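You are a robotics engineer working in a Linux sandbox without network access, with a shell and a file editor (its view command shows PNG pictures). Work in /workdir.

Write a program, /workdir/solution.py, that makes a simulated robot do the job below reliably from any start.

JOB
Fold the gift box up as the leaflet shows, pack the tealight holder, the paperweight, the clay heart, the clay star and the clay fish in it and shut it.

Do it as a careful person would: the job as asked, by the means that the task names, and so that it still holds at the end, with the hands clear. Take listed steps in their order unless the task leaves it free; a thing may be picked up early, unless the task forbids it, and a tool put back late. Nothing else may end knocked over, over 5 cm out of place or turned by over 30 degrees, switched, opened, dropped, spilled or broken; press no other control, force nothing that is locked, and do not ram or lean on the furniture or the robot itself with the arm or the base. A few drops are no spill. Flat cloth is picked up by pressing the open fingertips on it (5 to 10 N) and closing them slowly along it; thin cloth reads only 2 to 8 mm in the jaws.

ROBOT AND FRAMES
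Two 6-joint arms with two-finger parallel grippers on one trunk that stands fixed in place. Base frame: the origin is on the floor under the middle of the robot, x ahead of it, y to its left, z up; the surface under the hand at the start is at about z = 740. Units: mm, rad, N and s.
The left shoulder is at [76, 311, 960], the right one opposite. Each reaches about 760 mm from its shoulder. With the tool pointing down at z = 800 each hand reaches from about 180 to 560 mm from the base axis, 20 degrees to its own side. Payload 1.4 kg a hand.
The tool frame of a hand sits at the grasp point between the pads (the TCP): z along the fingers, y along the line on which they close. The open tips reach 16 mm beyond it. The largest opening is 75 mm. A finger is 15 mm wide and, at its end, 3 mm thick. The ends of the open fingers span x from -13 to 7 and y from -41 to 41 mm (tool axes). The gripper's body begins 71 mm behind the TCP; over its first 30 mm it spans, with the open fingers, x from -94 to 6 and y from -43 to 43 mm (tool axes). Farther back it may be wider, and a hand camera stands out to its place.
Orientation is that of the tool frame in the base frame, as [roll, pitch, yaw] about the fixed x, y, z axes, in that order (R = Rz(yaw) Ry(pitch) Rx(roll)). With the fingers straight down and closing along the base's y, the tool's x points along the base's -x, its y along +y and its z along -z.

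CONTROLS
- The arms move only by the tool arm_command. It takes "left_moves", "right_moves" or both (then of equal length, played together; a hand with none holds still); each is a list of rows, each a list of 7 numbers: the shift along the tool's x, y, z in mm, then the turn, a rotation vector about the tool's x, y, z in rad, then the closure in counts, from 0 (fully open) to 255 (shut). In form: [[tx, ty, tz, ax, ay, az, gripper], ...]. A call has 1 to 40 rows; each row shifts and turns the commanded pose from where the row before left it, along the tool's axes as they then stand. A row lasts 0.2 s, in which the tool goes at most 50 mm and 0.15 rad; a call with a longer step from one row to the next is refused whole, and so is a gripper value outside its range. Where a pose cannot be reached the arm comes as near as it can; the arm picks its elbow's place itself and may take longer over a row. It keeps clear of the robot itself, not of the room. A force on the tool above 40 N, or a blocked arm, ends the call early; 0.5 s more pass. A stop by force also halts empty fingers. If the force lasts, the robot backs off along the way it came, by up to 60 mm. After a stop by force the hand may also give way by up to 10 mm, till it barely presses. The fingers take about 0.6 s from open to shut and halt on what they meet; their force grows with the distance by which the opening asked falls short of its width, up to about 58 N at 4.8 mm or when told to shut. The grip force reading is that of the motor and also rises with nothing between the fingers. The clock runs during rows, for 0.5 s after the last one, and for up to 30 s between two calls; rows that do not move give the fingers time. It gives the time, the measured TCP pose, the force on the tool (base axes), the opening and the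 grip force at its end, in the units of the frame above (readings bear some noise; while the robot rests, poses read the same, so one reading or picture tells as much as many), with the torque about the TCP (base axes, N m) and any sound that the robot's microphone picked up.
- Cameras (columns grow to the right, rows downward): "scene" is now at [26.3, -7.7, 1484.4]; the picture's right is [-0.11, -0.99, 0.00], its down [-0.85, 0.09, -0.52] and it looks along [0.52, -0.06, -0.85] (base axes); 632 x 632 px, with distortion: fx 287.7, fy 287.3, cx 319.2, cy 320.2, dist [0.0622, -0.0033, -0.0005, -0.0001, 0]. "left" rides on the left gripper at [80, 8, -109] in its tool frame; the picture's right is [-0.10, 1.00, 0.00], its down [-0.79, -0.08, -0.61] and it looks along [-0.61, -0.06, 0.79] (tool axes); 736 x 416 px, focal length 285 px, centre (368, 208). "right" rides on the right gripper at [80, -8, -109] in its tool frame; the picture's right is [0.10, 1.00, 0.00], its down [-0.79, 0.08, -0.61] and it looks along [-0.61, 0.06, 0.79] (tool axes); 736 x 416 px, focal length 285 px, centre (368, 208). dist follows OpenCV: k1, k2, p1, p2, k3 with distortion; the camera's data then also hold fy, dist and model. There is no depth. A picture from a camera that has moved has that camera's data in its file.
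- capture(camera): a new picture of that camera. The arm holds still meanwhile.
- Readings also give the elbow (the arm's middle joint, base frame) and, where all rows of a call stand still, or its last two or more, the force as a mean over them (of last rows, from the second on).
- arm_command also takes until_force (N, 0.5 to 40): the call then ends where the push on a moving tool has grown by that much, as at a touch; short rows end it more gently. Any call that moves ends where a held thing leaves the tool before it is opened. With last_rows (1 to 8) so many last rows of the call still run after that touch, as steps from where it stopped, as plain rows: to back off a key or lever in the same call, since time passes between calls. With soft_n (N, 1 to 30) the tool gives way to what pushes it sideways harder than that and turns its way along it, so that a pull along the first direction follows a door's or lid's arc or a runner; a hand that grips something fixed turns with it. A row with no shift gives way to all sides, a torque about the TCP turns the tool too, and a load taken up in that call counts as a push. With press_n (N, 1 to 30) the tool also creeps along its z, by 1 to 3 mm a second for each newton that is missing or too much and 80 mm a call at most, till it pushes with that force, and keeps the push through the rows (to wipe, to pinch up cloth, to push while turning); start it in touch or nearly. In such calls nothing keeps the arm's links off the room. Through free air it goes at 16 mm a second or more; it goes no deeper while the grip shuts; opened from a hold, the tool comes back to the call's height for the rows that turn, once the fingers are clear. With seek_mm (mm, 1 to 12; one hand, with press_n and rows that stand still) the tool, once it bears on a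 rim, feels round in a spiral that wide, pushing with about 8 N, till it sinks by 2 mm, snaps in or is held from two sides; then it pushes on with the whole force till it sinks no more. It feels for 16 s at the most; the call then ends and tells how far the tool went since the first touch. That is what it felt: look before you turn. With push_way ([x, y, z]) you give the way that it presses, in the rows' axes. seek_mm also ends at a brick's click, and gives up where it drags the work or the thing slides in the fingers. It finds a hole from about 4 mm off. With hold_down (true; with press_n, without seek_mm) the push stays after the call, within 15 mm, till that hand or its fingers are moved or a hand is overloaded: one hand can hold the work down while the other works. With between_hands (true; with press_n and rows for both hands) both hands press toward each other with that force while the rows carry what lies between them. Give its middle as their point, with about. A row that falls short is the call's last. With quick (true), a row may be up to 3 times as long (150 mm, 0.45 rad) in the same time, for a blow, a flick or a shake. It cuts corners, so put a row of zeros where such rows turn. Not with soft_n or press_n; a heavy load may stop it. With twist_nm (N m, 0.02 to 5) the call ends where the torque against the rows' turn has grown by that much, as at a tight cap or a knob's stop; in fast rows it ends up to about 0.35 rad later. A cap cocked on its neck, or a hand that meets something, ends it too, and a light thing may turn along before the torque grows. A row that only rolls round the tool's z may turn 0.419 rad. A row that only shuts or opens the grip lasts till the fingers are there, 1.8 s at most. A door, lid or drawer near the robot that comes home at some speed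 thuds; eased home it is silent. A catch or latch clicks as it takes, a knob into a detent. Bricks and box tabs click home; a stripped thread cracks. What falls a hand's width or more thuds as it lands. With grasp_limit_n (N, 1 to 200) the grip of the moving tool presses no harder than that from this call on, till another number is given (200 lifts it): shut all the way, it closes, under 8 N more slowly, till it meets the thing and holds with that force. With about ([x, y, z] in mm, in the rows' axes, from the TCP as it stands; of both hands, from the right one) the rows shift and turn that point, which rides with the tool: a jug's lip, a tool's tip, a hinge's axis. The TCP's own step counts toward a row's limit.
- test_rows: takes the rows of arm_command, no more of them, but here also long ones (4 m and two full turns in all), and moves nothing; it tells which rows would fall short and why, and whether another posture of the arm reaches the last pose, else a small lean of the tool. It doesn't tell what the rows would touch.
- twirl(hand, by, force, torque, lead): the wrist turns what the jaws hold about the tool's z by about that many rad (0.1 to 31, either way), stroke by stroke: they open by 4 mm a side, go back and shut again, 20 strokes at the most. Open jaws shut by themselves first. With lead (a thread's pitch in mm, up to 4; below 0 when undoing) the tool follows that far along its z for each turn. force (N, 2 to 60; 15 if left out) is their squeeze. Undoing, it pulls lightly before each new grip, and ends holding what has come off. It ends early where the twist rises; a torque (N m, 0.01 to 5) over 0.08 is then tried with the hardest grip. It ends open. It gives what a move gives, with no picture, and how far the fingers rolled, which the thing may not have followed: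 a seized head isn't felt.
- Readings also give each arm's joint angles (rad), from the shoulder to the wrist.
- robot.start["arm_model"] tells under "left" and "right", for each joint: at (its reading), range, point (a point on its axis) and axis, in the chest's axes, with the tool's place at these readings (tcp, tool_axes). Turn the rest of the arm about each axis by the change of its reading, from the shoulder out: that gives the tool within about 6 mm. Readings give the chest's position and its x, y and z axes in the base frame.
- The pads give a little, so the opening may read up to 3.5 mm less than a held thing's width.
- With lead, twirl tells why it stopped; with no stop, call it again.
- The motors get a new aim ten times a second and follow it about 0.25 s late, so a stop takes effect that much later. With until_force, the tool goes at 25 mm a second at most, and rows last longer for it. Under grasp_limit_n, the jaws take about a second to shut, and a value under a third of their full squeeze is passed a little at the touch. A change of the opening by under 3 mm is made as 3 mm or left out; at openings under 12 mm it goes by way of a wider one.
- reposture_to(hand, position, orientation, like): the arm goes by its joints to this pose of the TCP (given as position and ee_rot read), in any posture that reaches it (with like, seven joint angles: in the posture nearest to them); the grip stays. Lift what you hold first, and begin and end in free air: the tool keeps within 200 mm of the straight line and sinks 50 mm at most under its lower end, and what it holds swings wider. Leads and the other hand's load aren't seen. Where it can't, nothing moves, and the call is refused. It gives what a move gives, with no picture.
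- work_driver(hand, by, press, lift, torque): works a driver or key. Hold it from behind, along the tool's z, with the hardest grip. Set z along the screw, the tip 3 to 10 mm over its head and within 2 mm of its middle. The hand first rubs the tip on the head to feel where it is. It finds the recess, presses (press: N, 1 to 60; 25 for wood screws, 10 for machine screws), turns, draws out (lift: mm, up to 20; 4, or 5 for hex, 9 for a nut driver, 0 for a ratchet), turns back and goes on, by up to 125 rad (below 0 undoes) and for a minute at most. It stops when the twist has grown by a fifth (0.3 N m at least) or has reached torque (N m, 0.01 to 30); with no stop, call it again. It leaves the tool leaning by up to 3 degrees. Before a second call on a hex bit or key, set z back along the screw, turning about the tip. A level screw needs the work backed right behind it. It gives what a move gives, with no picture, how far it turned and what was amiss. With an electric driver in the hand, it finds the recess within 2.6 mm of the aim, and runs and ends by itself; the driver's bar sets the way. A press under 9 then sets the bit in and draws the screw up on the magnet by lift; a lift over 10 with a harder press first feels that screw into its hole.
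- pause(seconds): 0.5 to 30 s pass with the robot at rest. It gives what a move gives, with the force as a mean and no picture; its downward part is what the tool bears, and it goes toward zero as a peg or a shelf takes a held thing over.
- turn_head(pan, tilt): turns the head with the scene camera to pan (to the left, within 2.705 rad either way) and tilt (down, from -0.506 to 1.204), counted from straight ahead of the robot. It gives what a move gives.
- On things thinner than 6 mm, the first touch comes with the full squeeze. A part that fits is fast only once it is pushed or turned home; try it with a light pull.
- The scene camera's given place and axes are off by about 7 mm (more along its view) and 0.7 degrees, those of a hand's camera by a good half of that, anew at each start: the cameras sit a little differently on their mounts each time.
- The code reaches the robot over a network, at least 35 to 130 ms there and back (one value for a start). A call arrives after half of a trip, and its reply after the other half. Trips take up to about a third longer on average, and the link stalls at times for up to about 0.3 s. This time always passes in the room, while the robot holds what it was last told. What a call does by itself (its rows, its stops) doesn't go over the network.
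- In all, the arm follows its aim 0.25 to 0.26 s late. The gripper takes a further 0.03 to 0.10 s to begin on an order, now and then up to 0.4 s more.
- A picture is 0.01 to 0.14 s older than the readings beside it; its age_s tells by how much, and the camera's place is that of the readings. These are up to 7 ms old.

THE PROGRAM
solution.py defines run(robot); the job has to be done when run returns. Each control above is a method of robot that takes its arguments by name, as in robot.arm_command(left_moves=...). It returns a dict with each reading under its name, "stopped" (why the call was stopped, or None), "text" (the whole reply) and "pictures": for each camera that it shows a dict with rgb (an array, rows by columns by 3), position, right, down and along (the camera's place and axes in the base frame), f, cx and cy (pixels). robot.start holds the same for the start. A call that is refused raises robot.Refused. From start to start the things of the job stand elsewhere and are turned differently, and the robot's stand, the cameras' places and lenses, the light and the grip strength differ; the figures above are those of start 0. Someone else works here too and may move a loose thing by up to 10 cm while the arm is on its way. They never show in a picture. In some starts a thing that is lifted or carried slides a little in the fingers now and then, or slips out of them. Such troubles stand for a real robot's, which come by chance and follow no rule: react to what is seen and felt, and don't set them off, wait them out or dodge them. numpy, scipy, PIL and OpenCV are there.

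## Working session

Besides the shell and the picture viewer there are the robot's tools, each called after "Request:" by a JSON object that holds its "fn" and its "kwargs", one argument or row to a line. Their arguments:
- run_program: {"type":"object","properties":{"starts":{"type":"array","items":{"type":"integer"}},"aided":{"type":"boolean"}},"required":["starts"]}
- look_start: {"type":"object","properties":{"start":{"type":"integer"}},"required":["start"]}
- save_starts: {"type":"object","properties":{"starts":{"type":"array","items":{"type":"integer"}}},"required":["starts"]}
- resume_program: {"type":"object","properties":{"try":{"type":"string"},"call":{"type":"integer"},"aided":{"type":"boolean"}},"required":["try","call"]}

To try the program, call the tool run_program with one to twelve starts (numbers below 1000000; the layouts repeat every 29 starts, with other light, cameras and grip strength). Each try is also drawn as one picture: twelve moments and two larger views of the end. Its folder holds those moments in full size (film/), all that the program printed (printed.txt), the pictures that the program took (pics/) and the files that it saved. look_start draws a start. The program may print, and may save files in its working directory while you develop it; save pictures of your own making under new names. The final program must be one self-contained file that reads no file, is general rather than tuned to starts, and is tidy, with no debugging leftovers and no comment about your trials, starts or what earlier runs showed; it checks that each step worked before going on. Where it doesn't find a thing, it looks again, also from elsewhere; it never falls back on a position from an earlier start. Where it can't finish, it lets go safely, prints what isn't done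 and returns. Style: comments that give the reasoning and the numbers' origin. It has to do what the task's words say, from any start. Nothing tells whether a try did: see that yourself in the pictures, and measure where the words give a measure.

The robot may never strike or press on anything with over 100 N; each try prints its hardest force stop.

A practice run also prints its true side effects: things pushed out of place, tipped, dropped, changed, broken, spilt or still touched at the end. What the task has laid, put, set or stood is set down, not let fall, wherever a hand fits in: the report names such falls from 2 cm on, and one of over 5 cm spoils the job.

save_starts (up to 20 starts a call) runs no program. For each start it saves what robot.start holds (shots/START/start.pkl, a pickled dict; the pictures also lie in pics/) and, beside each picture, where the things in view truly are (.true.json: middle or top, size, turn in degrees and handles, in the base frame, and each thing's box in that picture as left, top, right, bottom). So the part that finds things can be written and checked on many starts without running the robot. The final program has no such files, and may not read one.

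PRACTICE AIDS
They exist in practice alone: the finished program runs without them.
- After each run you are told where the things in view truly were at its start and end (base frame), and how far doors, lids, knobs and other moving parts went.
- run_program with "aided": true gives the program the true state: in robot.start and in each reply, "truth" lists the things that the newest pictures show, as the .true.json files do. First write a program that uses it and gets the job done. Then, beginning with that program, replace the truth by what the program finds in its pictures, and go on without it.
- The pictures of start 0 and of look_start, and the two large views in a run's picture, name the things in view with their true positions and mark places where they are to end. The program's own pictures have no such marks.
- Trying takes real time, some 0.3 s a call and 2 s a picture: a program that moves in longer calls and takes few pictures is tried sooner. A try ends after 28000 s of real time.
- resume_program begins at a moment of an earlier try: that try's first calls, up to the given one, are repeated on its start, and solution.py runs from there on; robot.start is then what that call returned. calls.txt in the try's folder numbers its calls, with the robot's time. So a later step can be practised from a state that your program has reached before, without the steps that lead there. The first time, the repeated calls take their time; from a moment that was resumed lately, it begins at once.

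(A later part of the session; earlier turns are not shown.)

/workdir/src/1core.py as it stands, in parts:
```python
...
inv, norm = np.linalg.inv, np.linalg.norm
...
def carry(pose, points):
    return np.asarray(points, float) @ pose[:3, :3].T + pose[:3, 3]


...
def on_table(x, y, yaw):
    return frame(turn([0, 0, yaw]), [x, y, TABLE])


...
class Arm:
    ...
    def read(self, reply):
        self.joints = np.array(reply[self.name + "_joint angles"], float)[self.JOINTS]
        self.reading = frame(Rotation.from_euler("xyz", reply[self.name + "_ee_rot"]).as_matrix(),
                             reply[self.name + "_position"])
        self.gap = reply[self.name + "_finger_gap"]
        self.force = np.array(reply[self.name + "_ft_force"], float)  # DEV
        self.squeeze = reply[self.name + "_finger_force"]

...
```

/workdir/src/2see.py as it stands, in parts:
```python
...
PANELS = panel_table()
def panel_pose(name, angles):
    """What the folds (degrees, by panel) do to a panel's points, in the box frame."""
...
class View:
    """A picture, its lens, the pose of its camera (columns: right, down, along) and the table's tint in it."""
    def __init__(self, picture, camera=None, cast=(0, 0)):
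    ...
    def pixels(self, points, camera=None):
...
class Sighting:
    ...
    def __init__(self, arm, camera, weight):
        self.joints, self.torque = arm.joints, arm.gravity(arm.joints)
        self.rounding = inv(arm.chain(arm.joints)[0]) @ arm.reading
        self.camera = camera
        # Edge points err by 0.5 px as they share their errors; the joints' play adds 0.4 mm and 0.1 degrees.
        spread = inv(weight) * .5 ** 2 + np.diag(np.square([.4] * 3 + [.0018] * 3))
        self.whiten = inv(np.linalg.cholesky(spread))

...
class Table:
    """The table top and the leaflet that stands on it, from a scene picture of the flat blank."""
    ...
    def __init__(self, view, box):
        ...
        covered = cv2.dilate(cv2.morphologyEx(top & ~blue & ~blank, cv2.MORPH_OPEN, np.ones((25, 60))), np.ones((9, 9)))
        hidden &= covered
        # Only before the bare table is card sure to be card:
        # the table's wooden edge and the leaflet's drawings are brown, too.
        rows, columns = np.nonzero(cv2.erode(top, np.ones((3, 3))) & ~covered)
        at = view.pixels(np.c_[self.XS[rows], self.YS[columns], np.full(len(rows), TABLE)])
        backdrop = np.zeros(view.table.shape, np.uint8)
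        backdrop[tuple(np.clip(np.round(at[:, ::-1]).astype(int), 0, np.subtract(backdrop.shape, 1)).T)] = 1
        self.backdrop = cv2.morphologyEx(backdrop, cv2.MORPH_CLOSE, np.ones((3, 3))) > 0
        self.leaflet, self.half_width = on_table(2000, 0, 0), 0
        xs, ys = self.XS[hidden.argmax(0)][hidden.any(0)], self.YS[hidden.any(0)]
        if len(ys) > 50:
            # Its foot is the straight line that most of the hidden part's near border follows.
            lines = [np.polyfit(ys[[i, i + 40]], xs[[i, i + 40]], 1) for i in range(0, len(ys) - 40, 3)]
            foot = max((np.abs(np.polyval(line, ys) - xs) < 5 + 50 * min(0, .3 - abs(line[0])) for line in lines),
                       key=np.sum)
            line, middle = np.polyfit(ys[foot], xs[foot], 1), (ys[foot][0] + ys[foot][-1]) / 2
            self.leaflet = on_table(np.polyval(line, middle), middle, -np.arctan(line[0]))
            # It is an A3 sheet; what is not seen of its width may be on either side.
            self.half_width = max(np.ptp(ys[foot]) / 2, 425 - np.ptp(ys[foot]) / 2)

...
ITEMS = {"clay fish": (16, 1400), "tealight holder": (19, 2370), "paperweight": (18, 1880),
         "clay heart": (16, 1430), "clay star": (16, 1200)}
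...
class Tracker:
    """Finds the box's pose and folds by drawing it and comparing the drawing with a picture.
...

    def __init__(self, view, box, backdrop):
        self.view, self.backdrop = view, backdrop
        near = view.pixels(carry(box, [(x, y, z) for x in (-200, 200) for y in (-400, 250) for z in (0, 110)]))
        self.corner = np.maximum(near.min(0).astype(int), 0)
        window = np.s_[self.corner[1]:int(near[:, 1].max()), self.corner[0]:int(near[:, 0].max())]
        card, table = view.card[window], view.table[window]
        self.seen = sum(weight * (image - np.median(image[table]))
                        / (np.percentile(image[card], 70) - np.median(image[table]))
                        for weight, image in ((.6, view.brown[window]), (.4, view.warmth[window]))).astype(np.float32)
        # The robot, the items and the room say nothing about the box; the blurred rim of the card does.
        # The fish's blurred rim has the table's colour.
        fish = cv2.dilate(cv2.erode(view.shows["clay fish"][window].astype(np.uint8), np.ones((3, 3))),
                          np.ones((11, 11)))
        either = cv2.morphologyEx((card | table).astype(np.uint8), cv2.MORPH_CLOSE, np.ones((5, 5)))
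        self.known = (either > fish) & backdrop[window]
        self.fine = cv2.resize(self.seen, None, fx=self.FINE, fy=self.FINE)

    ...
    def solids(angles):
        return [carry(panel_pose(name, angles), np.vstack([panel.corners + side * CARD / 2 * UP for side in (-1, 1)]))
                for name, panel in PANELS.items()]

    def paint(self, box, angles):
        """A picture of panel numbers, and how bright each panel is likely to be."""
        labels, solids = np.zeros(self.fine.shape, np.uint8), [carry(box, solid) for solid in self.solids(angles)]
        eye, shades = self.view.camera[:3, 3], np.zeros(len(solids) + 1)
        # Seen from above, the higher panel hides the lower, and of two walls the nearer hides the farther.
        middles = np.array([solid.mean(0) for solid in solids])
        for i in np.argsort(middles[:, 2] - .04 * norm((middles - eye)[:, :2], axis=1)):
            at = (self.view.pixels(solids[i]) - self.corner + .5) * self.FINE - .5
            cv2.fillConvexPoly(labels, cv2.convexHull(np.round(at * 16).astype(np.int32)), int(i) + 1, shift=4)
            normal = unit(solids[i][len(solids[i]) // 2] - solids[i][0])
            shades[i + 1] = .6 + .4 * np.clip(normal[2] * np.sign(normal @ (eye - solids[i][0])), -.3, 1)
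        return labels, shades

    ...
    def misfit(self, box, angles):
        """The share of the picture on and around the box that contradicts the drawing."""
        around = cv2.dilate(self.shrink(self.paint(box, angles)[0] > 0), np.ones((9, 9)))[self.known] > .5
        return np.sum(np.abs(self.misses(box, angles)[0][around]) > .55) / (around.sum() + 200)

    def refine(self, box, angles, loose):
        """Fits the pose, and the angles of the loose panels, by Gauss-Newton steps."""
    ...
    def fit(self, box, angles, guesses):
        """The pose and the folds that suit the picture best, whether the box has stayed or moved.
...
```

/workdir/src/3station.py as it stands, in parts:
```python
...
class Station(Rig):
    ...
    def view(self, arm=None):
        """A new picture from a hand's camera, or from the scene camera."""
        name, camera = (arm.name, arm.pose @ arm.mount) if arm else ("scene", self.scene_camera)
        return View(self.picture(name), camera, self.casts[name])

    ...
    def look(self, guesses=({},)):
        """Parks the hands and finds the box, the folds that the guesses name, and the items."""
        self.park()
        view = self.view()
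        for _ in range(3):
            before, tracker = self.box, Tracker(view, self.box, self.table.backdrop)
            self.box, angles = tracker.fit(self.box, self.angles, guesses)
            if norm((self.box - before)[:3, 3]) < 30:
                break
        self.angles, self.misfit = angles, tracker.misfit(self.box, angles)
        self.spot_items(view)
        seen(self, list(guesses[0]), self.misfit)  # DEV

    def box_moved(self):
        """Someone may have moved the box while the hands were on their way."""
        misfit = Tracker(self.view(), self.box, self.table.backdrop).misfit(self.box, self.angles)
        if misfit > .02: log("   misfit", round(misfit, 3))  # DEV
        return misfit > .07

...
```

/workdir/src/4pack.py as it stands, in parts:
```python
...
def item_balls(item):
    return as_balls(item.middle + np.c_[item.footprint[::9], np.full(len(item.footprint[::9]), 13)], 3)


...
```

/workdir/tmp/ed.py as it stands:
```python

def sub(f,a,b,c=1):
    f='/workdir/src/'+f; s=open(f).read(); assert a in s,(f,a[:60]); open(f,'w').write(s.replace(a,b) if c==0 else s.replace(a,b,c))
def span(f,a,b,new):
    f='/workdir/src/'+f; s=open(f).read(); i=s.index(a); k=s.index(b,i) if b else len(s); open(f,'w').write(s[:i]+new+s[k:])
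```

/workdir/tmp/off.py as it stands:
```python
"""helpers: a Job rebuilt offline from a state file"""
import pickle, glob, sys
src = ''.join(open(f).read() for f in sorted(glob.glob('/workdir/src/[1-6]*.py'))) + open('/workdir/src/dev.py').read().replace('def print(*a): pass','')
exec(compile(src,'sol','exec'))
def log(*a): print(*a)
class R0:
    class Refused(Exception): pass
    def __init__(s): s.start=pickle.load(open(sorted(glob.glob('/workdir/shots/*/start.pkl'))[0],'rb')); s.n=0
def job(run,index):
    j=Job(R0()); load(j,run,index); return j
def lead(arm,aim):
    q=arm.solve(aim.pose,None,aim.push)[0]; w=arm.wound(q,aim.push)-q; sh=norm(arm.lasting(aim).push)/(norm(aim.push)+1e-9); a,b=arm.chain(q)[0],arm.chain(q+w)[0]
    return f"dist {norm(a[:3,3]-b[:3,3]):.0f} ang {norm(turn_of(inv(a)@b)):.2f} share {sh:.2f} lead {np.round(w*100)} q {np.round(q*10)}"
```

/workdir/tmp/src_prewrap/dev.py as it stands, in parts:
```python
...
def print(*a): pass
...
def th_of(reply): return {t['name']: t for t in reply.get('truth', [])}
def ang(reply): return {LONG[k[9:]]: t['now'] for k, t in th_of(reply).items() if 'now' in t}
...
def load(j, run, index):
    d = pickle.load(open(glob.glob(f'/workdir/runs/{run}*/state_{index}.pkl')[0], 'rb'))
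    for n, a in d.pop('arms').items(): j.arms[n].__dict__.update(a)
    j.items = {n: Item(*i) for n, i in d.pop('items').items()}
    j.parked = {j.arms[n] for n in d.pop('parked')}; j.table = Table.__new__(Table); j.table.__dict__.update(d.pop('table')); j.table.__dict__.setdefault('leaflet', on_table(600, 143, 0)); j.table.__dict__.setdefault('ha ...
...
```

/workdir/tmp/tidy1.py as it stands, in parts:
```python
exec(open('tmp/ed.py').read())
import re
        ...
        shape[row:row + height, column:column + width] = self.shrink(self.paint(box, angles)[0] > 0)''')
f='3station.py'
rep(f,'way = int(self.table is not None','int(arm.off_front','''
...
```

View /workdir/tmp/w1.png

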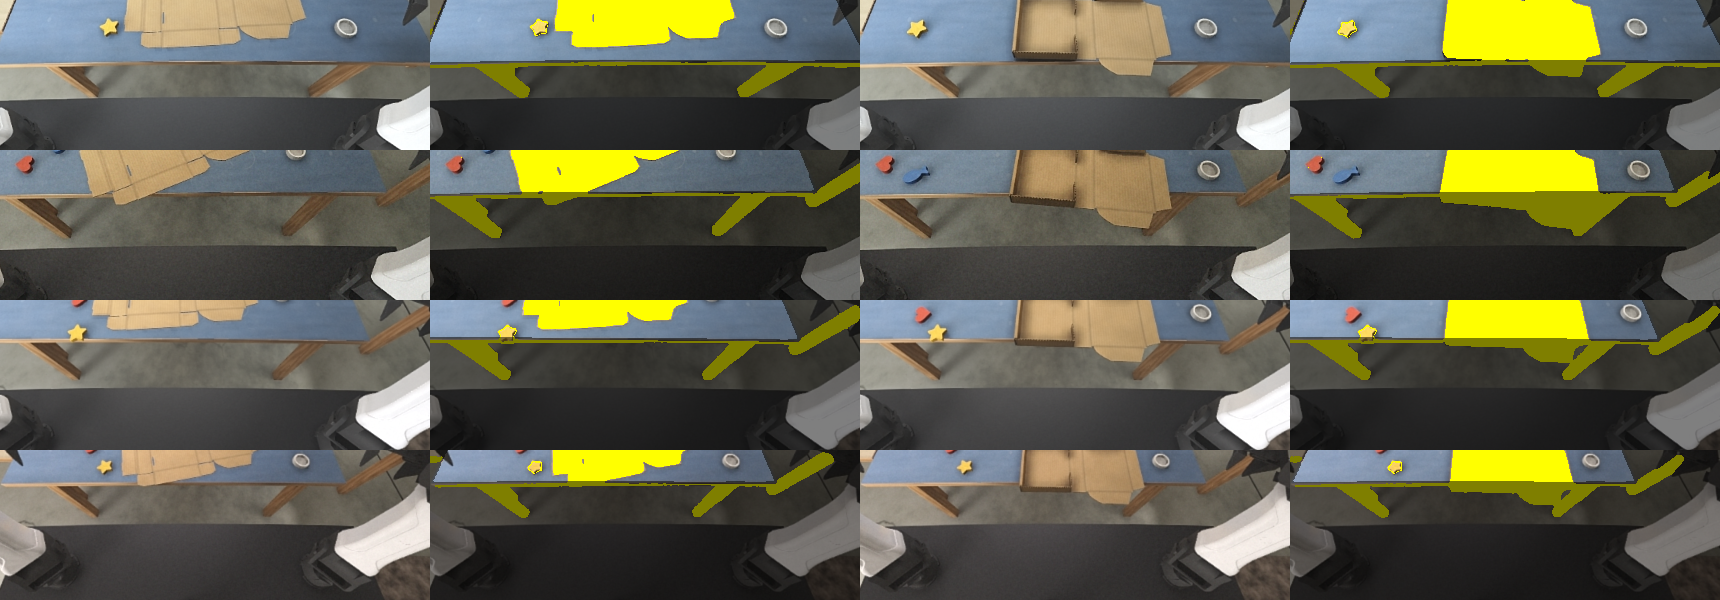

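```bash
cd /workdir; cp -r src src_088; cat > tmp/e1.py <<'E'
exec(open('tmp/ed.py').read())
sub('2see.py','''        self.backdrop = cv2.morphologyEx(backdrop, cv2.MORPH_CLOSE, np.ones((3, 3))) > 0
''','''        self.backdrop = cv2.morphologyEx(backdrop, cv2.MORPH_CLOSE, np.ones((3, 3))) > 0
        # The grey floor serves as well, where the box overhangs the table's edge.
        brown = cv2.dilate((view.card | self.backdrop).astype(np.uint8), np.ones((5, 5))) > 0
        before = np.arange(len(brown))[:, None] > view.pixels(box[:3, 3])[1]
        self.floor, self.bare = before & ~brown, view
''')
span('2see.py','''    def __init__(self, view, box, backdrop):''','''        self.fine = cv2.resize''','''    def __init__(self, view, box, table):
        self.view, self.backdrop = view, table.backdrop
        near = view.pixels(carry(box, [(x, y, z) for x in (-200, 200) for y in (-400, 250) for z in (0, 110)]))
        self.corner = np.maximum(near.min(0).astype(int), 0)
        window = np.s_[self.corner[1]:int(near[:, 1].max()), self.corner[0]:int(near[:, 0].max())]
        card, blue, floor = view.card[window], view.table[window], table.floor[window]

        def scaled(image, bare):
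            behind = np.where(floor, bare[window], np.median(image[window][blue]))
            return (image[window] - behind) / np.maximum(np.percentile(image[window][card], 70) - behind, .01)

        self.seen = .6 * scaled(view.brown, table.bare.brown) + .4 * scaled(view.warmth, table.bare.warmth)
        # The robot, the items and the room say nothing about the box; the blurred rim of the card does.
        # The fish's blurred rim has the table's colour.
        fish = cv2.dilate(cv2.erode(view.shows["clay fish"][window].astype(np.uint8), np.ones((3, 3))),
                          np.ones((11, 11)))
        unchanged = floor & (np.abs(view.rgb - table.bare.rgb)[window].max(2) < 25)
        either = cv2.morphologyEx((card | blue | unchanged).astype(np.uint8), cv2.MORPH_CLOSE, np.ones((5, 5)))
        self.known = (either > fish) & (table.backdrop[window] | floor)
''')
sub('3station.py','Tracker(view, self.box, self.table.backdrop)','Tracker(view, self.box, self.table)')
sub('3station.py','Tracker(self.view(), self.box, self.table.backdrop)','Tracker(self.view(), self.box, self.table)')
E
python tmp/e1.py
cat > tmp/w5.py <<'E'
"""re-fit the looks of the near wing (and others) with the present code"""
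exec(open('tmp/off.py').read())
import sys
def table_of(run,j):
    L=pickle.load(open(f'runs/{run}/log.pkl','rb'))
    j0=job(run,1); v=View(L[0][2]['pictures']['scene'],j.scene_camera,j.casts['scene'])
    return Table(v,j0.box),L
for run in sys.argv[1:]:
    j=job(run,14); T0,L=table_of(run,j); out=[]
    for i,(c,s,r) in enumerate(L[:-1]):
        n=L[i+1][1]
        if c!='scene' or n['angles']['near wing']==s['angles']['near wing']: continue
        v=View(r['pictures']['scene'],j.scene_camera,j.casts['scene']); T=Tracker(v,s['box'],T0)
        true=ang(r).get('near wing',-1)
        G=[{'near wing':a} for a in ((0,4,8,16,26,40) if true<30 else range(0,111,5))]
        b,A=T.fit(s['box'],s['angles'],G)
        out.append(f"{true}: was {n['angles']['near wing']:.0f} now {A['near wing']:.0f} d{norm((b-n['box'])[:2,3]):.1f} m{T.misfit(b,A):.3f}")
    print(run,' | '.join(out))
E
python tmp/w5.py 088_start368 088_start352 088_start375 084_start333 085_start339 085_start323 088_start363 084_start328
```

```text
088_start368 13.2: was 40 now 16 d0.1 m0.000 | 68.2: was 91 now 91 d0.0 m0.000
088_start352 14.2: was 17 now 17 d0.1 m0.000 | 83.2: was 82 now 82 d0.0 m0.000 | 93.0: was 91 now 91 d0.0 m0.000
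088_start375 13.3: was 17 now 15 d0.1 m0.000 | 89.9: was 88 now 88 d0.0 m0.000
084_start333 11.1: was 26 now 13 d0.0 m0.000 | 87.5: was 85 now 85 d0.0 m0.000 | 93.5: was 90 now 90 d0.0 m0.000
085_start339 13.1: was 40 now 15 d0.0 m0.000 | 93.5: was 92 now 92 d0.0 m0.000
085_start323 14.2: was 17 now 17 d0.1 m0.000 | 89.6: was 86 now 86 d0.0 m0.000
088_start363 14.5: was 38 now 17 d0.0 m0.000 | 88.9: was 88 now 88 d0.0 m0.000
084_start328 11.7: was 28 now 13 d0.0 m0.000 | 17.6: was 30 now 19 d0.0 m0.000 | 95.5: was 94 now 94 d0.0 m0.000
```

```bash
cd /workdir; cat > tmp/w6.py <<'E'
exec(open('tmp/w5.py').read().split('for run in')[0])
import collections
D=collections.defaultdict(list)
for d in sorted(glob.glob('runs/088*'))[:9]:
    run=os.path.basename(d)
    j=job(run,14); T0,L=table_of(run,j)
    for i,(c,s,r) in enumerate(L[:-1]):
        n=L[i+1][1]
        if c!='scene' or n['angles']==s['angles']: continue
        v=View(r['pictures']['scene'],j.scene_camera,j.casts['scene']); T=Tracker(v,n['box'],T0)
        lab,likely=T.paint(n['box'],n['angles']); on=(lab>0)&np.kron(T.known,np.ones((3,3),bool))
        for k,name in enumerate(PANELS):
            m=on&(lab==k+1)
            if m.sum()<1500: continue
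            P=n['box']@panel_pose(name,n['angles']); outer=P[:3,2]@(v.camera[:3,3]-carry(P,PANELS[name].hinge))<0
            if likely[k+1]<.85: D[name,outer].append(T.fine[m].mean()-likely[k+1])
for k,x in sorted(D.items()): print(k,len(x),np.percentile(x,[0,10,50,90,100]).round(2).tolist())
E
python tmp/w6.py
```

```text
('far back ear', np.False_) 24 [-0.06, -0.06, 0.1, 0.14, 0.15]
('far front ear', np.False_) 12 [0.04, 0.05, 0.14, 0.19, 0.21]
('far side', np.False_) 175 [-0.04, -0.01, 0.04, 0.11, 0.19]
('far wing', np.False_) 72 [-0.61, -0.53, 0.06, 0.18, 0.3]
('flap', np.False_) 25 [-0.09, -0.07, 0.06, 0.28, 0.32]
('flap', np.True_) 1 [-0.18, -0.18, -0.18, -0.18, -0.18]
('inner', np.False_) 9 [-0.14, -0.1, -0.06, -0.0, 0.01]
('inner', np.True_) 22 [-0.12, -0.08, 0.14, 0.17, 0.18]
('lid', np.False_) 4 [0.27, 0.27, 0.29, 0.33, 0.34]
('near side', np.True_) 200 [-0.38, -0.2, -0.1, -0.04, 0.08]
('near wing', np.True_) 67 [-0.24, -0.16, -0.09, 0.42, 0.45]
```

```bash
cd /workdir; cat > tmp/e2.py <<'E'
exec(open('tmp/ed.py').read())
sub('2see.py','''            shades[i + 1] = .6 + .4 * np.clip(normal[2] * np.sign(normal @ (eye - solids[i][0])), -.3, 1)
''','''            inner = np.sign(normal @ (eye - solids[i][0]))
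            # An outer face that is turned to the robot gets no light from other card, and is the darkest.
            shades[i + 1] = .6 + .4 * np.clip(normal[2] * inner, -.3, 1) - .15 * (inner < 0 and normal[0] > .7)
''')
E
python tmp/e2.py
python tmp/w5.py 088_start368 088_start352 088_start375 084_start333 085_start339 085_start323 088_start363 084_start328 084_start332 085_start363
```

```text
088_start368 13.2: was 40 now 16 d0.1 m0.000 | 68.2: was 91 now 68 d0.0 m0.000
088_start352 14.2: was 17 now 17 d0.1 m0.000 | 83.2: was 82 now 82 d0.1 m0.000 | 93.0: was 91 now 91 d0.1 m0.000
088_start375 13.3: was 17 now 15 d0.0 m0.000 | 89.9: was 88 now 88 d0.1 m0.000
084_start333 11.1: was 26 now 12 d0.2 m0.000 | 87.5: was 85 now 85 d0.1 m0.000 | 93.5: was 90 now 90 d0.2 m0.000
085_start339 13.1: was 40 now 15 d0.1 m0.000 | 93.5: was 92 now 92 d0.1 m0.000
085_start323 14.2: was 17 now 17 d0.3 m0.000 | 89.6: was 86 now 86 d0.3 m0.000
088_start363 14.5: was 38 now 17 d0.0 m0.000 | 88.9: was 88 now 88 d0.1 m0.000
084_start328 11.7: was 28 now 13 d0.1 m0.000 | 17.6: was 30 now 19 d0.1 m0.000 | 95.5: was 94 now 94 d0.2 m0.000
084_start332 7.4: was 8 now 8 d0.1 m0.000 | 14.1: was 13 now 13 d0.0 m0.000 | 17.0: was 18 now 18 d0.1 m0.000 | 59.5: was 58 now 58 d0.0 m0.000 | 94.3: was 91 now 90 d0.1 m0.000
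085_start363 14.7: was 41 now 17 d0.0 m0.000 | 63.1: was 64 now 64 d0.1 m0.000 | 95.7: was 94 now 94 d0.1 m0.000
```

```bash
cd /workdir; cat > tmp/w7.py <<'E'
exec(open('tmp/w5.py').read().split('for run in')[0])
for run in sys.argv[1:]:
    j=job(run,14); T0,L=table_of(run,j); hov=[]; lk=[]; dd=[]; da=[]
    for i,(c,s,r) in enumerate(L[1:-1],1):
        n=L[i+1][1]
        if c!='scene': continue
        v=View(r['pictures']['scene'],j.scene_camera,j.casts['scene'])
        if np.allclose(n['box'],s['box']): hov.append(Tracker(v,s['box'],T0).misfit(s['box'],s['angles']))
        elif norm((n['box']-s['box'])[:3,3])<400:
            loose=[k for k in PANELS if n['angles'][k]!=s['angles'][k]]
            T=Tracker(v,n['box'],T0)
            if T.misfit(n['box'],n['angles'])>.05: continue
            b,A=T.refine(n['box'],n['angles'],loose if len(loose)<4 else [])
            lk.append(T.misfit(b,A)); dd.append(norm((b-n['box'])[:2,3])); da+=[(round(A[k]-n['angles'][k]),k,round(A[k]),ang(r).get(k)) for k in loose if abs(A[k]-n['angles'][k])>2.5]
    print(run,'hover',np.round(sorted(hov)[-3:],3).tolist(),'look',np.round(sorted(lk)[-3:],3).tolist(),'shift',np.round(sorted(dd)[-3:],1),da)
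E
python tmp/w7.py 088_start368 088_start352 088_start375 084_start333 & python tmp/w7.py 085_start339 085_start323 088_start363 088_start348; wait
```

```text
088_start368 hover [0.021, 0.023, 0.053] look [0.002, 0.002, 0.003] shift [0.5 0.7 1.4] [(9, 'near side', 13, None), (18, 'near side', 21, None), (21, 'near side', 26, None), (23, 'near side', 31, None), (-5, 'top', 70, 79.8), (-20, 'near wing', 20, 13.2), (-14, 'near wing', 76, 68.2), (-3, 'back', 47, 46.8), (3, 'lid', 27, 28.4), (-5, 'flap', 30, 53.4), (-3, 'lid', 30, 30.3), (3, 'flap', 31, 53.1), (3, 'lid', 28, 29.9), (-8, 'flap', 23, 53.7)]
088_start352 hover [0.031, 0.033, 0.04] look [0.0, 0.0, 0.055] shift [1.1 1.1 3.4] [(9, 'near side', 13, None), (19, 'near side', 21, None), (21, 'near side', 25, None), (17, 'near side', 34, None), (7, 'near side', 96, None), (-3, 'top', 71, 79.9), (3, 'inner', 12, 6.1), (-3, 'far wing', 8, 9.5), (3, 'lid', 10, 5.6), (-9, 'back', 79, None), (9, 'lid', 101, 5.6)]
088_start375 hover [0.022, 0.034, 0.035] look [0.0, 0.0, 0.001] shift [ 0.6  2.8 11.7] [(15, 'near side', 13, None), (18, 'near side', 19, None), (23, 'near side', 23, None), (17, 'near side', 32, None), (-3, 'near side', 91, None), (-3, 'near side', 92, None), (3, 'inner', 14, 4.7), (-6, 'top', 70, 82.7), (3, 'inner', 16, 3.9)]
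084_start333 hover [0.03, 0.036, 0.037] look [0.0, 0.001, 0.002] shift [1.4 1.5 3.4] [(15, 'near side', 12, None), (14, 'near side', 20, None), (23, 'near side', 20, None), (-13, 'near wing', 13, 11.1)]
085_start339 hover [0.013, 0.017, 0.019] look [0.0, 0.0, 0.059] shift [0.3 0.5 0.5] [(10, 'near side', 14, None), (12, 'near side', 21, None), (-3, 'inner', -2, 7.0), (-20, 'near wing', 20, 13.1), (-10, 'back', 78, None), (12, 'lid', 104, 5.6)]
085_start323 hover [0.019, 0.021, 0.022] look [0.0, 0.0, 0.001] shift [ 3.8 11.  11.8] [(-5, 'near side', 79, None), (-6, 'near side', 80, None), (3, 'top', 6, 8.4), (-3, 'far wing', 7, 7.6)]
088_start363 hover [0.015, 0.017, 0.023] look [0.001, 0.002, 0.056] shift [ 9.   9.8 10. ] [(10, 'near side', 15, None), (12, 'near side', 20, None), (3, 'top', 14, 8.7), (-4, 'top', 16, 27.2), (5, 'inner', 17, 5.5), (-5, 'inner', -4, 5.6), (-18, 'near wing', 20, 14.5), (-9, 'back', 79, None), (10, 'lid', 102, 5.6)]
088_start348 hover [0.012, 0.023, 0.024] look [0.001, 0.004, 0.005] shift [1.2 1.3 4.8] [(16, 'near side', 13, None), (22, 'near side', 20, None), (22, 'near side', 26, None), (4, 'front', 11, None), (-4, 'inner', 2, 6.4), (-3, 'top', 75, None), (4, 'inner', 16, 5.9), (-13, 'near wing', 14, 12.8), (-3, 'back', 36, 40.5), (3, 'lid', 11, 5.0)]
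```

```bash
cd /workdir; awk '/^== 5/,/^== 7/' runs/088_start348/out.txt | grep -v follow | cut -c1-200; awk '/^== 5/,/^== 6/' runs/088_start368/out.txt | grep -v follow | cut -c1-200
```

```text
== 5 fold the near side up (call 130, 307 s, real 425, near 312)
  plan left 15.4 18.8 [ 0.1 -0.2 -1. ] (7, array([ 39.5, -55. ,   4.5]))
    hold r miss [ 1.9 -3.1  1. ] x [ 7.9  2.9 20.1] gap 0.0 44.7    
    met l miss [-1.6  1.4  4.1]  gap 61.8 0.0 tilt [0.2 0.9 0.4] err [-0.5  1.1] -0.5  
    waited l miss [-3.3  2.2 -1. ]  gap 59.2 6.3 tilt [0.2 1.6 0.5] ns=32.3   
 look 350 box [373.4  11.6] -1.7 err [-0.8  0.9] -0.7 fit 0.000 ns=-3() 
  plan left 15.2 18.8 [ 0.1 -0.2 -1. ] (9, array([ 39.5, -55. ,   4.5]))
    hold r miss [-0.1 -2.4  1.1] x [ 9.4  2.4 18.6] gap 0.0 44.9  ns=13.4   
    met l miss [-3.8  1.2  5.7]  gap 62.0 0.1 tilt [0.1 1.2 0.3] ns=11.4 err [0.2 0.9] -0.7  
    waited l miss [-4.   2.3 -0.1]  gap 53.0 7.5 tilt [0.4 1.9 0.8] ns=44.8   
 look 393 box [372.   11.1] -1.8 err [-0.1  0.4] -0.8 fit 0.000 ns=-1() 
  plan left 13.9 18.8 [ 0.1 -0.2 -1. ] (7, array([ 59.5, -55. ,   4.5]))
  item paperweight right [ 388.7 -409.7  740. ] [-0.7  0.5  0. ] 0.86 48 47 [ 0.  0. -1.] err [-4.5 -0.4]
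  held 47.2 16.6 [-0.6  0.5  1.1]
  down 47.2 [-0.3  1.   1.4]
 look 433 box [372.1  11.1] -1.8 err [-0.1  0.4] -0.8 fit 0.000 
 look 458 box [372.7 -18.8] -0.9 err [-0.5  0.6] -0.9 fit 0.000 
  plan left 14.6 18.8 [ 0.1 -0.2 -1. ] (8, array([ 59.5, -55. ,   4.5]))
    hold r miss [-0.9 -2.6  1.3] x [ 6.4  1.5 20.7] gap 0.0 44.9  ns=21.4   
    met l miss [-6.3  1.1  2.9]  gap 61.6 1.0 tilt [0.2 1.8 0.5] ns=18.5 err [-0.5  0.6] -0.9  
    waited l miss [-5.6  2.1  0.4]  gap 49.6 8.3 tilt [0.7 1.8 0.9] ns=53.7   
 look 500 box [370.9 -19.4] -1.1 err [-1.3  0.9] -0.1 fit 0.000 ns=5() 
  plan left 12.8 18.6 [ 0.2 -0.2 -1. ] (12, array([ 39.5, -55. ,   4.5]))
    hold r miss [-1.6 -0.9  1.5] x [ 6.8  2.2 21.3] gap 0.0 44.7  ns=27.5   
    met l miss [-9.6 -3.3  7.4]  gap 61.6 0.2 tilt [-0.6  2.7  0.2] err [-0.3  0.9] -0.1  
    waited l miss [-19.8  -2.2   2.2]  gap 48.4 0.0 tilt [-1.   5.3  0.8] ns=71.1   
 look 538 box [370.3 -19.4] -1.1 err [-0.9  0.9] -0.1 fit 0.000 ns=41() 
  plan left 36.4 20.0 [ 0.1 -0.4 -0.9] (30, array([ 19.9, -57.7,   3.3]))
    hold r miss [-1.3 -0.5  1.5] x [ 6.   1.  20.7] gap 0.0 45.4  ns=38.8   
    dwelt l miss [ 0.5  1.7 -3.3]  gap 34.4 2.0  nfe=-24.9 nbe=-24.8 err [-0.9  0.9] -0.1  
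 look 597 box [369.6 -19.2] -1.6 err [-1.6  1.1] -0.6 fit 0.000 ns=85() 
== 6 fold the far side up (call 228, 597 s, real 839, near 13)
  plan left 13.2 4.1 [-0.1 -0.5 -0.9] (30, array([-27.9, -20.1,   3.6]))
    hold r miss [-4.3  1.8  0.9] x [-3.   2.3 22.1] gap 0.0 44.5  ns=86.5 nbe=-11.1 nfe=-11.1   
    met l miss [ 0.7 -2.2 -2.3]  gap 62.2 0.7 tilt [-0.4 -0.2 -0.3] err [-1.6  1.1] -0.6  
 look 638 box [369.1 -19.2] -1.4 err [-1.1  1.1] -0.4 fit 0.000 fs=8() 
  plan left 25.3 16.0 [-0.  -0.5 -0.9] (30, array([-47.9, -20.4,   4.8]))
    hold r miss [-4.4  1.3  0.8] x [-3.6  0.8 20.5] gap 0.0 45.0  fs=7.3   
    dwelt l miss [-4.1 -1.3 -4.2]  gap 33.8 2.7  err [-1.1  0.1] -0.4  
 look 698 box [368.9 -18.5] -1.3 err [-1.3  0.8] -0.3 fit 0.000 fs=84() 
== 7 fold the near front ear in (call 266, 698 s, real 975, near 33)
== 5 fold the near side up (call 91, 198 s, real 275, near 312)
  plan left 15.7 18.8 [ 0.1 -0.2 -1. ] (13, array([ 59.9, -57.7,   3.3]))
    hold r miss [ 1.3 -2.1  1.5] x [ 1.2 -0.5 21.3] gap 0.0 42.9    
    met l miss [-1.6 -2.2  4.4]  gap 61.8 0.6 tilt [-0.2  0.3  0.1] err [-0.3 -0. ] 0.5  
    waited l miss [-1.5 -1.6  0.5]  gap 55.8 10.5 tilt [-0.2  1.   0.3] ns=30.8   
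 look 240 box [385.9   8.7] -1.7 err [0. 0.] 0.3 fit 0.000 ns=4() 
  plan left 16.0 18.8 [ 0.1 -0.2 -1. ] (16, array([ 59.9, -57.7,   3.3]))
    hold r miss [ 0.9 -2.   1.2] x [ 1.6 -1.2 20.3] gap 0.0 44.1  ns=12.4   
    met l miss [-3.2 -1.3  5.7]  gap 61.8 0.1 tilt [ 0.2  0.9 -0. ] ns=10.2 err [1. 0.] 0.3  
    waited l miss [-2.9 -1.4  0.7]  gap 53.2 8.8 tilt [-0.3  1.   0.6] ns=43.6   
 look 283 box [384.6   8.3] -1.9 err [-0.3 -0.3] 0.1 fit 0.000 ns=4() 
  plan left 14.8 18.8 [ 0.1 -0.2 -1. ] (21, array([ 24.9, -55. ,   2.7]))
    hold r miss [1.2 0.4 0.5] x [ 3.8  1.  15. ] gap 0.0 43.8  ns=20.4   
    met l miss [-3.6  0.8  2.9]  gap 62.2 1.9 tilt [0.4 0.9 0.3] ns=16.8 err [1.7 0.7] 0.1  
    waited l miss [-2.3  1.   1.4]  gap 49.4 6.9 tilt [0.4 0.9 0.6] ns=50.7   
 look 325 box [383.6   7.8] -2.1 err [-0.3  0.1] -0.1 fit 0.000 ns=5() 
  plan left 13.9 18.8 [ 0.2 -0.2 -1. ] (20, array([ 59.9, -57.7,   3.3]))
    hold r miss [ 1.1 -1.2  1.5] x [ 5.9  1.8 19.4] gap 0.0 43.6  ns=25.6   
    met l miss [-8.5 -3.5  7.2]  gap 62.0 0.0 tilt [-0.4  1.9 -0.1] err [0.7 0.1] -0.1  
    waited l miss [-17.7  -2.    2.9]  gap 49.2 0.1 tilt [-0.6  4.6  0.6] ns=68.7   
 look 364 box [383.2   7.6] -2.2 err [ 0.3 -0.1] -0.2 fit 0.000 ns=7() 
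  plan left 36.0 20.0 [ 0.1 -0.4 -0.9] (30, array([ 39.9, -27.7,   3.3]))
    hold r miss [ 1.8 -3.   1.9] x [ 5.7  2.  19.6] gap 0.0 43.7  ns=37.1   
    dwelt l miss [ 0.9  1.7 -2.8]  gap 34.8 2.2  nfe=-24.9 nbe=-24.8 err [ 0.3 -0.1] -0.2  
 look 425 box [381.8   7.1] -2.1 err [-0.1 -0.5] -0.1 fit 0.000 ns=84() 
== 6 fold the far side up (call 165, 425 s, real 606, near 39)
```

```bash
cd /workdir; grep -h misfit runs/088_start{368,352,375}/out.txt | tr '\n' ' '; echo; awk '/^== 15/,/^== 21/' runs/088_start363/out.txt | cut -c1-200; cat > tmp/w8.py <<'E'
exec(open('tmp/off.py').read())
import sys
for d in sorted(glob.glob('runs/088*')+glob.glob('runs/085*')):
    run=os.path.basename(d)
    try: j=job(run,21)
    except Exception: continue
    L=pickle.load(open(f'runs/{run}/log.pkl','rb'))
    k=max(i for i,(c,s,r) in enumerate(L) if c=='scene' and s['angles']['back']==0 and 'gift box' in th_of(r) and ang(r).get('back',0)<3)
    t=th_of(L[k][2]); b=t['gift box']; B=on_table(*b['centre'][:2],np.radians(b['yaw']-180))
    o=[]
    for n in ITEMS:
        if n in t and n in j.items:
            p=carry(inv(B),t[n]['centre'])[:2]; s=carry(inv(j.box),j.items[n].middle)[:2]; x,y=carry(inv(j.box),item_balls(j.items[n])[:,:3]).T[:2]
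            o.append(f"{n[-5:]} {p[0]:.0f},{p[1]:.0f} ({s[0]:.0f},{s[1]:.0f};{np.abs(x).max():.0f},{y.max() if y.max()>0 else y.min():.0f})")
    print(run[-3:],' '.join(o))
E
python tmp/w8.py
```

```text
   misfit 0.021    misfit 0.028    misfit 0.022 
== 15 pack the clay fish (call 473, 1292 s, real 1819, near 49)
  rake clay fish [764.6 234.1 740. ] 9 (-18, 18) [782.8 205.6 750. ] [ 0.8 -0.4 -0.4]
  lead left 109 [-1.8  0.9 -1.5] [-6.1 -0.5  8.5]
    raked l miss [-23.7   4.4 -74.8]  gap 0.0 38.1    
 look 1322 box [377.3  13.3] 0.1 err [-1.4  0.4] 0.1 fit 0.000 
  item clay fish left [687.8 266.7 740. ] [2.7 0.8 0. ] 1.35 41 14 [ 0.7  0.3 -0.7] err [4.1 1.8]
  held 22.1 16.1 [-1.5  1.  -1.7]
TROUBLE the jaws did not get the clay fish
 look 1349 box [377.3  13.3] 0.1 err [-1.4  0.4] 0.1 fit 0.000 
  rake clay fish [697.6 274.5 740. ] 15 (0,) [746.1 272.5 750. ] [ 0.8 -0.  -0.6]
    raked l miss [-1.1 -2.8 -1.4]  gap 0.0 38.7    
 look 1372 box [377.3  13.3] 0.1 err [-1.4  0.4] 0.1 fit 0.000 
  item clay fish left [609.6 282.3 740. ] [-0.3  0.6  0. ] 1.38 36 35 [ 0.6 -0.  -0.8] err [-1.1  0.4]
  held 35.0 17.0 [-0.1  1.1 -0.7]
  down 35.0 [ 0.  -3.  -2.3]
 look 1409 box [377.4  13.3] 0.1 err [-1.3  0.4] 0.1 fit 0.000 
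== 16 pack the tealight holder (call 508, 1409 s, real 1967, near 409)
  item tealight holder right [ 408.9 -495.7  740. ] [-0.2  1.9  0. ] 1.03 57 43 [ 0.  0. -1.] err [-0.8  1.4]
  held 53.0 19.5 [-0.7  1.1  0.7]
  down 53.0 [0.8 0.7 1.1]
 look 1443 box [377.7  13.3] 0.0 err [-1.   0.4] 0.0 fit 0.000 
== 17 pack the paperweight (call 521, 1443 s, real 2019, near 357)
  item paperweight right [ 638.3 -336.3  740. ] [-0.7  2.3  0. ] 0.69 41 29 [ 0.5 -0.2 -0.8] err [-1.4  1.8]
  item paperweight right [ 638.8 -336.7  740. ] [ 0.5 -0.4  0. ] 0.73 44 33 [ 0.6  0.1 -0.8] err [-0.9  1.4]
  item paperweight right [ 638.9 -338.6  740. ] [ 0. -2.  0.] 0.69 42 30 [ 0.5 -0.2 -0.8] err [-0.8 -0.5]
  held 46.2 18.8 [-0.7  0.6 -2.4]
  down 46.2 [ 1.7 -0.8 -2.8]
 look 1490 box [377.7  13.4] 0.0 err [-1.   0.5] 0.0 fit 0.000 
== 18 pack the clay heart (call 540, 1490 s, real 2080, near 359)
  item clay heart left [413.9 383.  740. ] [-1.5 -1.8  0. ] 1.08 46 47 [ 0.  0. -1.] err [-3.8 -3.9]
  held 42.4 18.9 [-1.   0.3  0.2]
  down 42.4 [-2.4 -1.  -2.6]
 look 1523 box [377.7  13.4] 0.0 err [-1.   0.5] 0.0 fit 0.000 
== 19 pack the clay star (call 553, 1523 s, real 2123, near 360)
  item clay star left [702.4 329.2 740. ] [2.  1.4 0. ] 1.39 52 15 [ 0.7 -0.  -0.7] err [4.7 2.3]
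  held 31.0 17.4 [-0.4 -0.4 -2.6]
  down 31.0 [ 1.5 -1.2 -5.7]
 look 1563 box [377.7  13.4] 0.0 err [-1.   0.5] 0.0 fit 0.000 
== 20 check the packing (call 566, 1563 s, real 2179, near 344)
== 21 shut the box (call 566, 1563 s, real 2179, near 999)
322 
323 
334 
338 
339 
340 
342 
343 
344 
345 
347 
348  fish -0,-33 (1,-31;11,-57) older -52,-44 (-48,-45;73,-73) eight 45,-43 (44,-44;62,-65) heart -53,29 (-51,32;74,48)  star 47,34 (48,30;69,57)
352  fish -5,-28 (-2,-25;13,-53) older -51,-42 (-47,-42;72,-68) eight 46,-42 (46,-43;65,-62) heart -47,35 (-49,33;69,53)  star 46,35 (47,31;69,55)
353  fish -0,-32 (1,-30;11,-57) older -51,-43 (-48,-44;73,-70) eight 46,-44 (45,-45;64,-66) heart -48,24 (-50,27;73,43)  star 49,32 (49,29;71,52)
358  fish -3,-29 (2,-40;13,-56) older -51,4 (-46,3;73,29) eight 50,-40 (49,-42;67,-62) heart -4,45 (1,43;21,68)  star 44,36 (47,32;70,57)
360  fish -2,-27 (2,-33;17,-54) older -49,-41 (-46,-41;71,-69) eight 47,-44 (46,-45;66,-65) heart -48,34 (-48,31;72,50)  star 50,32 (51,33;72,56)
363  fish 1,-29 (6,-36;21,-55) older -53,-43 (-49,-44;75,-72) eight 46,-39 (47,-40;66,-61) heart -46,35 (-48,34;66,57)  star 55,50 (56,50;77,71)
364  fish -2,-21 (0,-27;12,2) older -54,-41 (-51,-43;75,-68) eight 46,-43 (45,-44;64,-61) heart -51,38 (-50,33;75,53)  star 50,33 (55,33;76,52)
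367  fish -5,-36 (-4,-33;13,-57) older -52,-41 (-50,-43;75,-71) eight 47,-45 (45,-45;63,-65) heart -47,37 (-50,32;74,51)  star 52,44 (49,44;70,69)
368  fish -3,-25 (-1,-23;14,-52) older -53,-45 (-49,-46;74,-72) eight 48,-45 (47,-46;66,-67) heart -51,35 (-52,32;76,52)  star 48,34 (48,35;69,56)
370  fish -2,-33 (-0,-30;10,-53) older -51,-42 (-48,-42;74,-70) eight 47,-39 (46,-40;64,-61) heart -53,26 (-50,27;70,49)  star 44,33 (47,31;69,56)
375  fish -5,-27 (-2,-25;13,-49) older -52,-42 (-46,-43;70,-68) eight 44,-44 (43,-45;60,-67) heart -55,31 (-52,33;70,55)  star 44,34 (48,32;69,55)
392  fish -0,-37 (3,-35;14,-61) older -52,-43 (-48,-44;73,-73) eight 45,-43 (45,-44;66,-64) heart -45,34 (-47,31;70,51)  star 50,15 (52,16;74,39)
```

```bash
cd /workdir; dev/s 088 | cut -c1-330; awk '/^== 7/,/^== 8/' runs/088_start367/out.txt | cut -c1-250;  awk '/^== 15/,/^== 16/' runs/088_start392/out.txt | cut -c1-200; awk '/^== 4/,/^== 5/' runs/088_start348/out.txt | cut -c1-200
```

```text
start348 1563s/2197r looks 4:5 5:7 20:0 21:2 | 4:T[the jaws did not get the clay star] 11:left DONE call 604 real 2416
start352 1667s/2301r looks 4:4 5:5 6:3 10:4 13:5 17:2 20:0 21:2 | 11:left DONE call 661 real 2495
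start353 1375s/1940r looks 4:2 13:5 15:2 20:0 21:2 | DONE call 555 real 2150
start358 1387s/1975r looks 4:2 5:4 16:2 20:0 21:2 | 11:leftx2 DONE call 532 real 2191
start360 1411s/1919r looks 4:2 11:6 13:4 20:0 21:2 | 11:left DONE call 553 real 2122
start363 1563s/2179r looks 4:3 5:3 6:8 15:4 20:0 21:6 | 11:leftx2 15:T[the jaws did not get the clay fish] FAILED Trouble('could not shut the lid')
start364 1436s/2029r looks 4:2 10:2 11:6 13:4 18:2 20:0 21:2 | 11:leftx3 DONE call 567 real 2231
start367 1414s/1957r looks 5:5 7:2 20:0 21:2 | 7:T[stopped in row 10 (right hand): the forc] 11:left DONE call 547 real 2155
start368 1412s/1994r looks 4:2 5:5 15:2 20:0 21:6 | 11:left 21:left 21:T[the flap does not go in] 21:left 21:T[the flap does not go in] 21:missx280 FAILED Trouble('could not shut the lid')
start370 1362s/1869r looks 11:6 13:4 19:3 20:0 21:2 | 11:left DONE call 538 real 2090
start375 1459s/2009r looks 4:4 5:5 6:3 13:3 20:0 21:2 | 11:leftx2 11:err-3.2,0.1,1.0 DONE call 590 real 2209
start392 1674s/2265r looks 4:3 5:5 6:4 12:3 15:7 20:0 21:2 | 11:leftx3 DONE call 604 real 2459
== 7 fold the near front ear in (call 191, 489 s, real 688, near 39)
  plan left 21.3 17.8 [ 0.1  0.  -1. ] (30, array([   2.7, -195.3,    3.5]))
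    hold r miss [-0.7 -1.7 -0.6] x [-2.6 -2.1 21.9] gap 0.0 38.3  fbe=-1.1   
  lead left 1 [0. 0. 0.] [-0.4  0.1 -0.5]
  lead right 51 [  0.   0. -21.] [0.2 0.4 1. ]
  !! 504.7 stopped in row 10 (right hand): the force on the tool passed its limit at 40 N (the readings are from after the stop); the commanded pose is now the measured one []
TROUBLE stopped in row 10 (right hand): the force on the tool passed its limit at 40 N (the readings are from after the stop); the commanded pose is now the measured one
 look 518 box [383.9  11.1] 0.5 err [-0.3  1.5] -0.5 fit 0.000 nfe=1(2.0) ns=83() 
  plan left 26.3 17.8 [ 0.1  0.  -1. ] (30, array([   2.7, -195.3,    3.5]))
    hold r miss [-0.7  0.2 -0.4] x [-0.3 -0.2 20.5] gap 0.0 0.1  nfe=2.0   
    dwelt l miss [-0.2  2.  -0.3]  gap 2.2 29.5  nfe=151.3 ns=84.0 err [-0.3  1.5] -0.5  
 look 559 box [384.   11.1] 0.5 err [-0.2  1.6] -0.5 fit 0.000 nfe=102(89.8) ns=83() 
== 8 fold the far front ear in (call 211, 559 s, real 780, near 87)
== 15 pack the clay fish (call 460, 1311 s, real 1797, near 49)
  rake clay fish [759.4 231.  740. ] 9 (-10, 10) [779.5 210.3 750. ] [ 0.8 -0.4 -0.4]
  lead left 111 [-1.8  0.9 -1.5] [ 0.9 -1.1  6.4]
    raked l miss [-24.8   4.9 -76.3]  gap 0.0 38.5    
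 look 1342 box [374.8  16.1] -0.8 err [-1.6 -0.8] 0.2 fit 0.000 
  rake clay fish [759.2 231.8 740. ] 9 (-10, 10) [779.1 211.2 750. ] [ 0.8 -0.4 -0.4]
  lead left 97 [-1.8  0.9 -1.5] [-2.2 -1.1  8.5]
    raked l miss [-22.1   4.6 -61.9]  gap 0.0 38.6    
 look 1372 box [374.8  16.1] -0.8 err [-1.6 -0.8] 0.2 fit 0.000 
  rake clay fish [759.4 231.  740. ] 9 (-10, 10) [779.5 210.3 750. ] [ 0.8 -0.4 -0.4]
  lead left 108 [-1.8  0.9 -1.5] [-4.2 -1.4  9.6]
    raked l miss [-24.9   3.6 -73.2]  gap 0.0 38.5    
 look 1402 box [374.7  16.1] -0.8 err [-1.7 -0.8] 0.2 fit 0.000 
  rake clay fish [759.3 231.4 740. ] 9 (-10, 10) [779.6 210.6 750. ] [ 0.8 -0.4 -0.4]
  lead left 72 [-1.8  0.9 -1.5] [-7.1 -0.1  7.7]
    raked l miss [-13.1   0.7 -37.6]  gap 0.0 38.4    
 look 1431 box [374.7  16.1] -0.8 err [-1.6 -0.8] 0.2 fit 0.000 
  rake clay fish [759.4 231.2 740. ] 9 (-18, 18) [776.6 203.  750. ] [ 0.8 -0.4 -0.4]
  lead left 106 [-1.8  0.9 -1.5] [-7.  -0.1  9.6]
    raked l miss [-24.8   3.4 -71. ]  gap 0.0 38.4    
 look 1462 box [374.7  16.1] -0.8 err [-1.7 -0.8] 0.2 fit 0.000 
  rake clay fish [682.7 261.  740. ] 15 (0,) [722.5 258.5 750. ] [ 0.8 -0.  -0.6]
    raked l miss [-1.7 -2.   1.6]  gap 0.0 38.4    
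 look 1484 box [374.9  16.1] -0.9 err [-1.4 -0.8] 0.1 fit 0.000 
  item clay fish left [592.7 270.8 740. ] [-0.2  0.9  0. ] 1.26 38 35 [ 0.5  0.2 -0.8] err [-0.7  0.9]
  held 35.5 15.9 [-2.1  0.5 -0.3]
  down 35.5 [-1.9  1.5 -2.5]
 look 1518 box [374.9  16.2] -0.8 err [-1.4 -0.7] 0.2 fit 0.000 
== 16 pack the tealight holder (call 508, 1518 s, real 2053, near 292)
== 4 slide the blank into reach (call 67, 143 s, real 181, near 999)
  item paperweight right [ 499.1 -307.4  740. ] [ 0.9 -0.2  0. ] 0.86 47 31 [ 0.  0. -1.] err [-3.1 -1. ]
  held 46.8 16.8 [-0.1  0.8 -1.5]
  down 46.8 [ 0.7 -0.3 -1.2]
 look 172 box [439.2  59.7] -19.4 err [0.  0.1] -0.4 fit 0.001 
  item clay star right [631.7  41.4 740. ] [1.9 4.8 0. ] 0.82 41 8 [ 0.7 -0.  -0.7] err [3.5 3.7]
  item clay star right [632.4  43.6 740. ] [0.7 2.3 0. ] 1.18 39 15 [ 0.7  0.2 -0.7] err [4.2 6. ]
  held 0.0 44.4 [ -4.6  -3.7 -11.4]
TROUBLE the jaws did not get the clay star
 look 213 box [439.2  59.8] -19.4 err [0.  0.1] -0.4 fit 0.000 
  item clay star left [631.6  28.9 740. ] [-0.6  1.3  0. ] 1.35 42 25 [ 0.7 -0.2 -0.7] err [ 1.5 -0.8]
  held 50.6 16.8 [-1.4  0.4 -2.5]
  down 50.6 [-1.1 -0.9 -2.7]
 look 251 box [439.2  59.7] -19.4 err [0.  0.1] -0.4 fit 0.000 
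 look 282 box [376.3  12.4] -2.6 err [0.1 0.7] -0.6 fit 0.000 
 look 307 box [373.6  11.8] -1.5 err [-0.5  1.1] -0.5 fit 0.000 
== 5 fold the near side up (call 130, 307 s, real 425, near 312)
```

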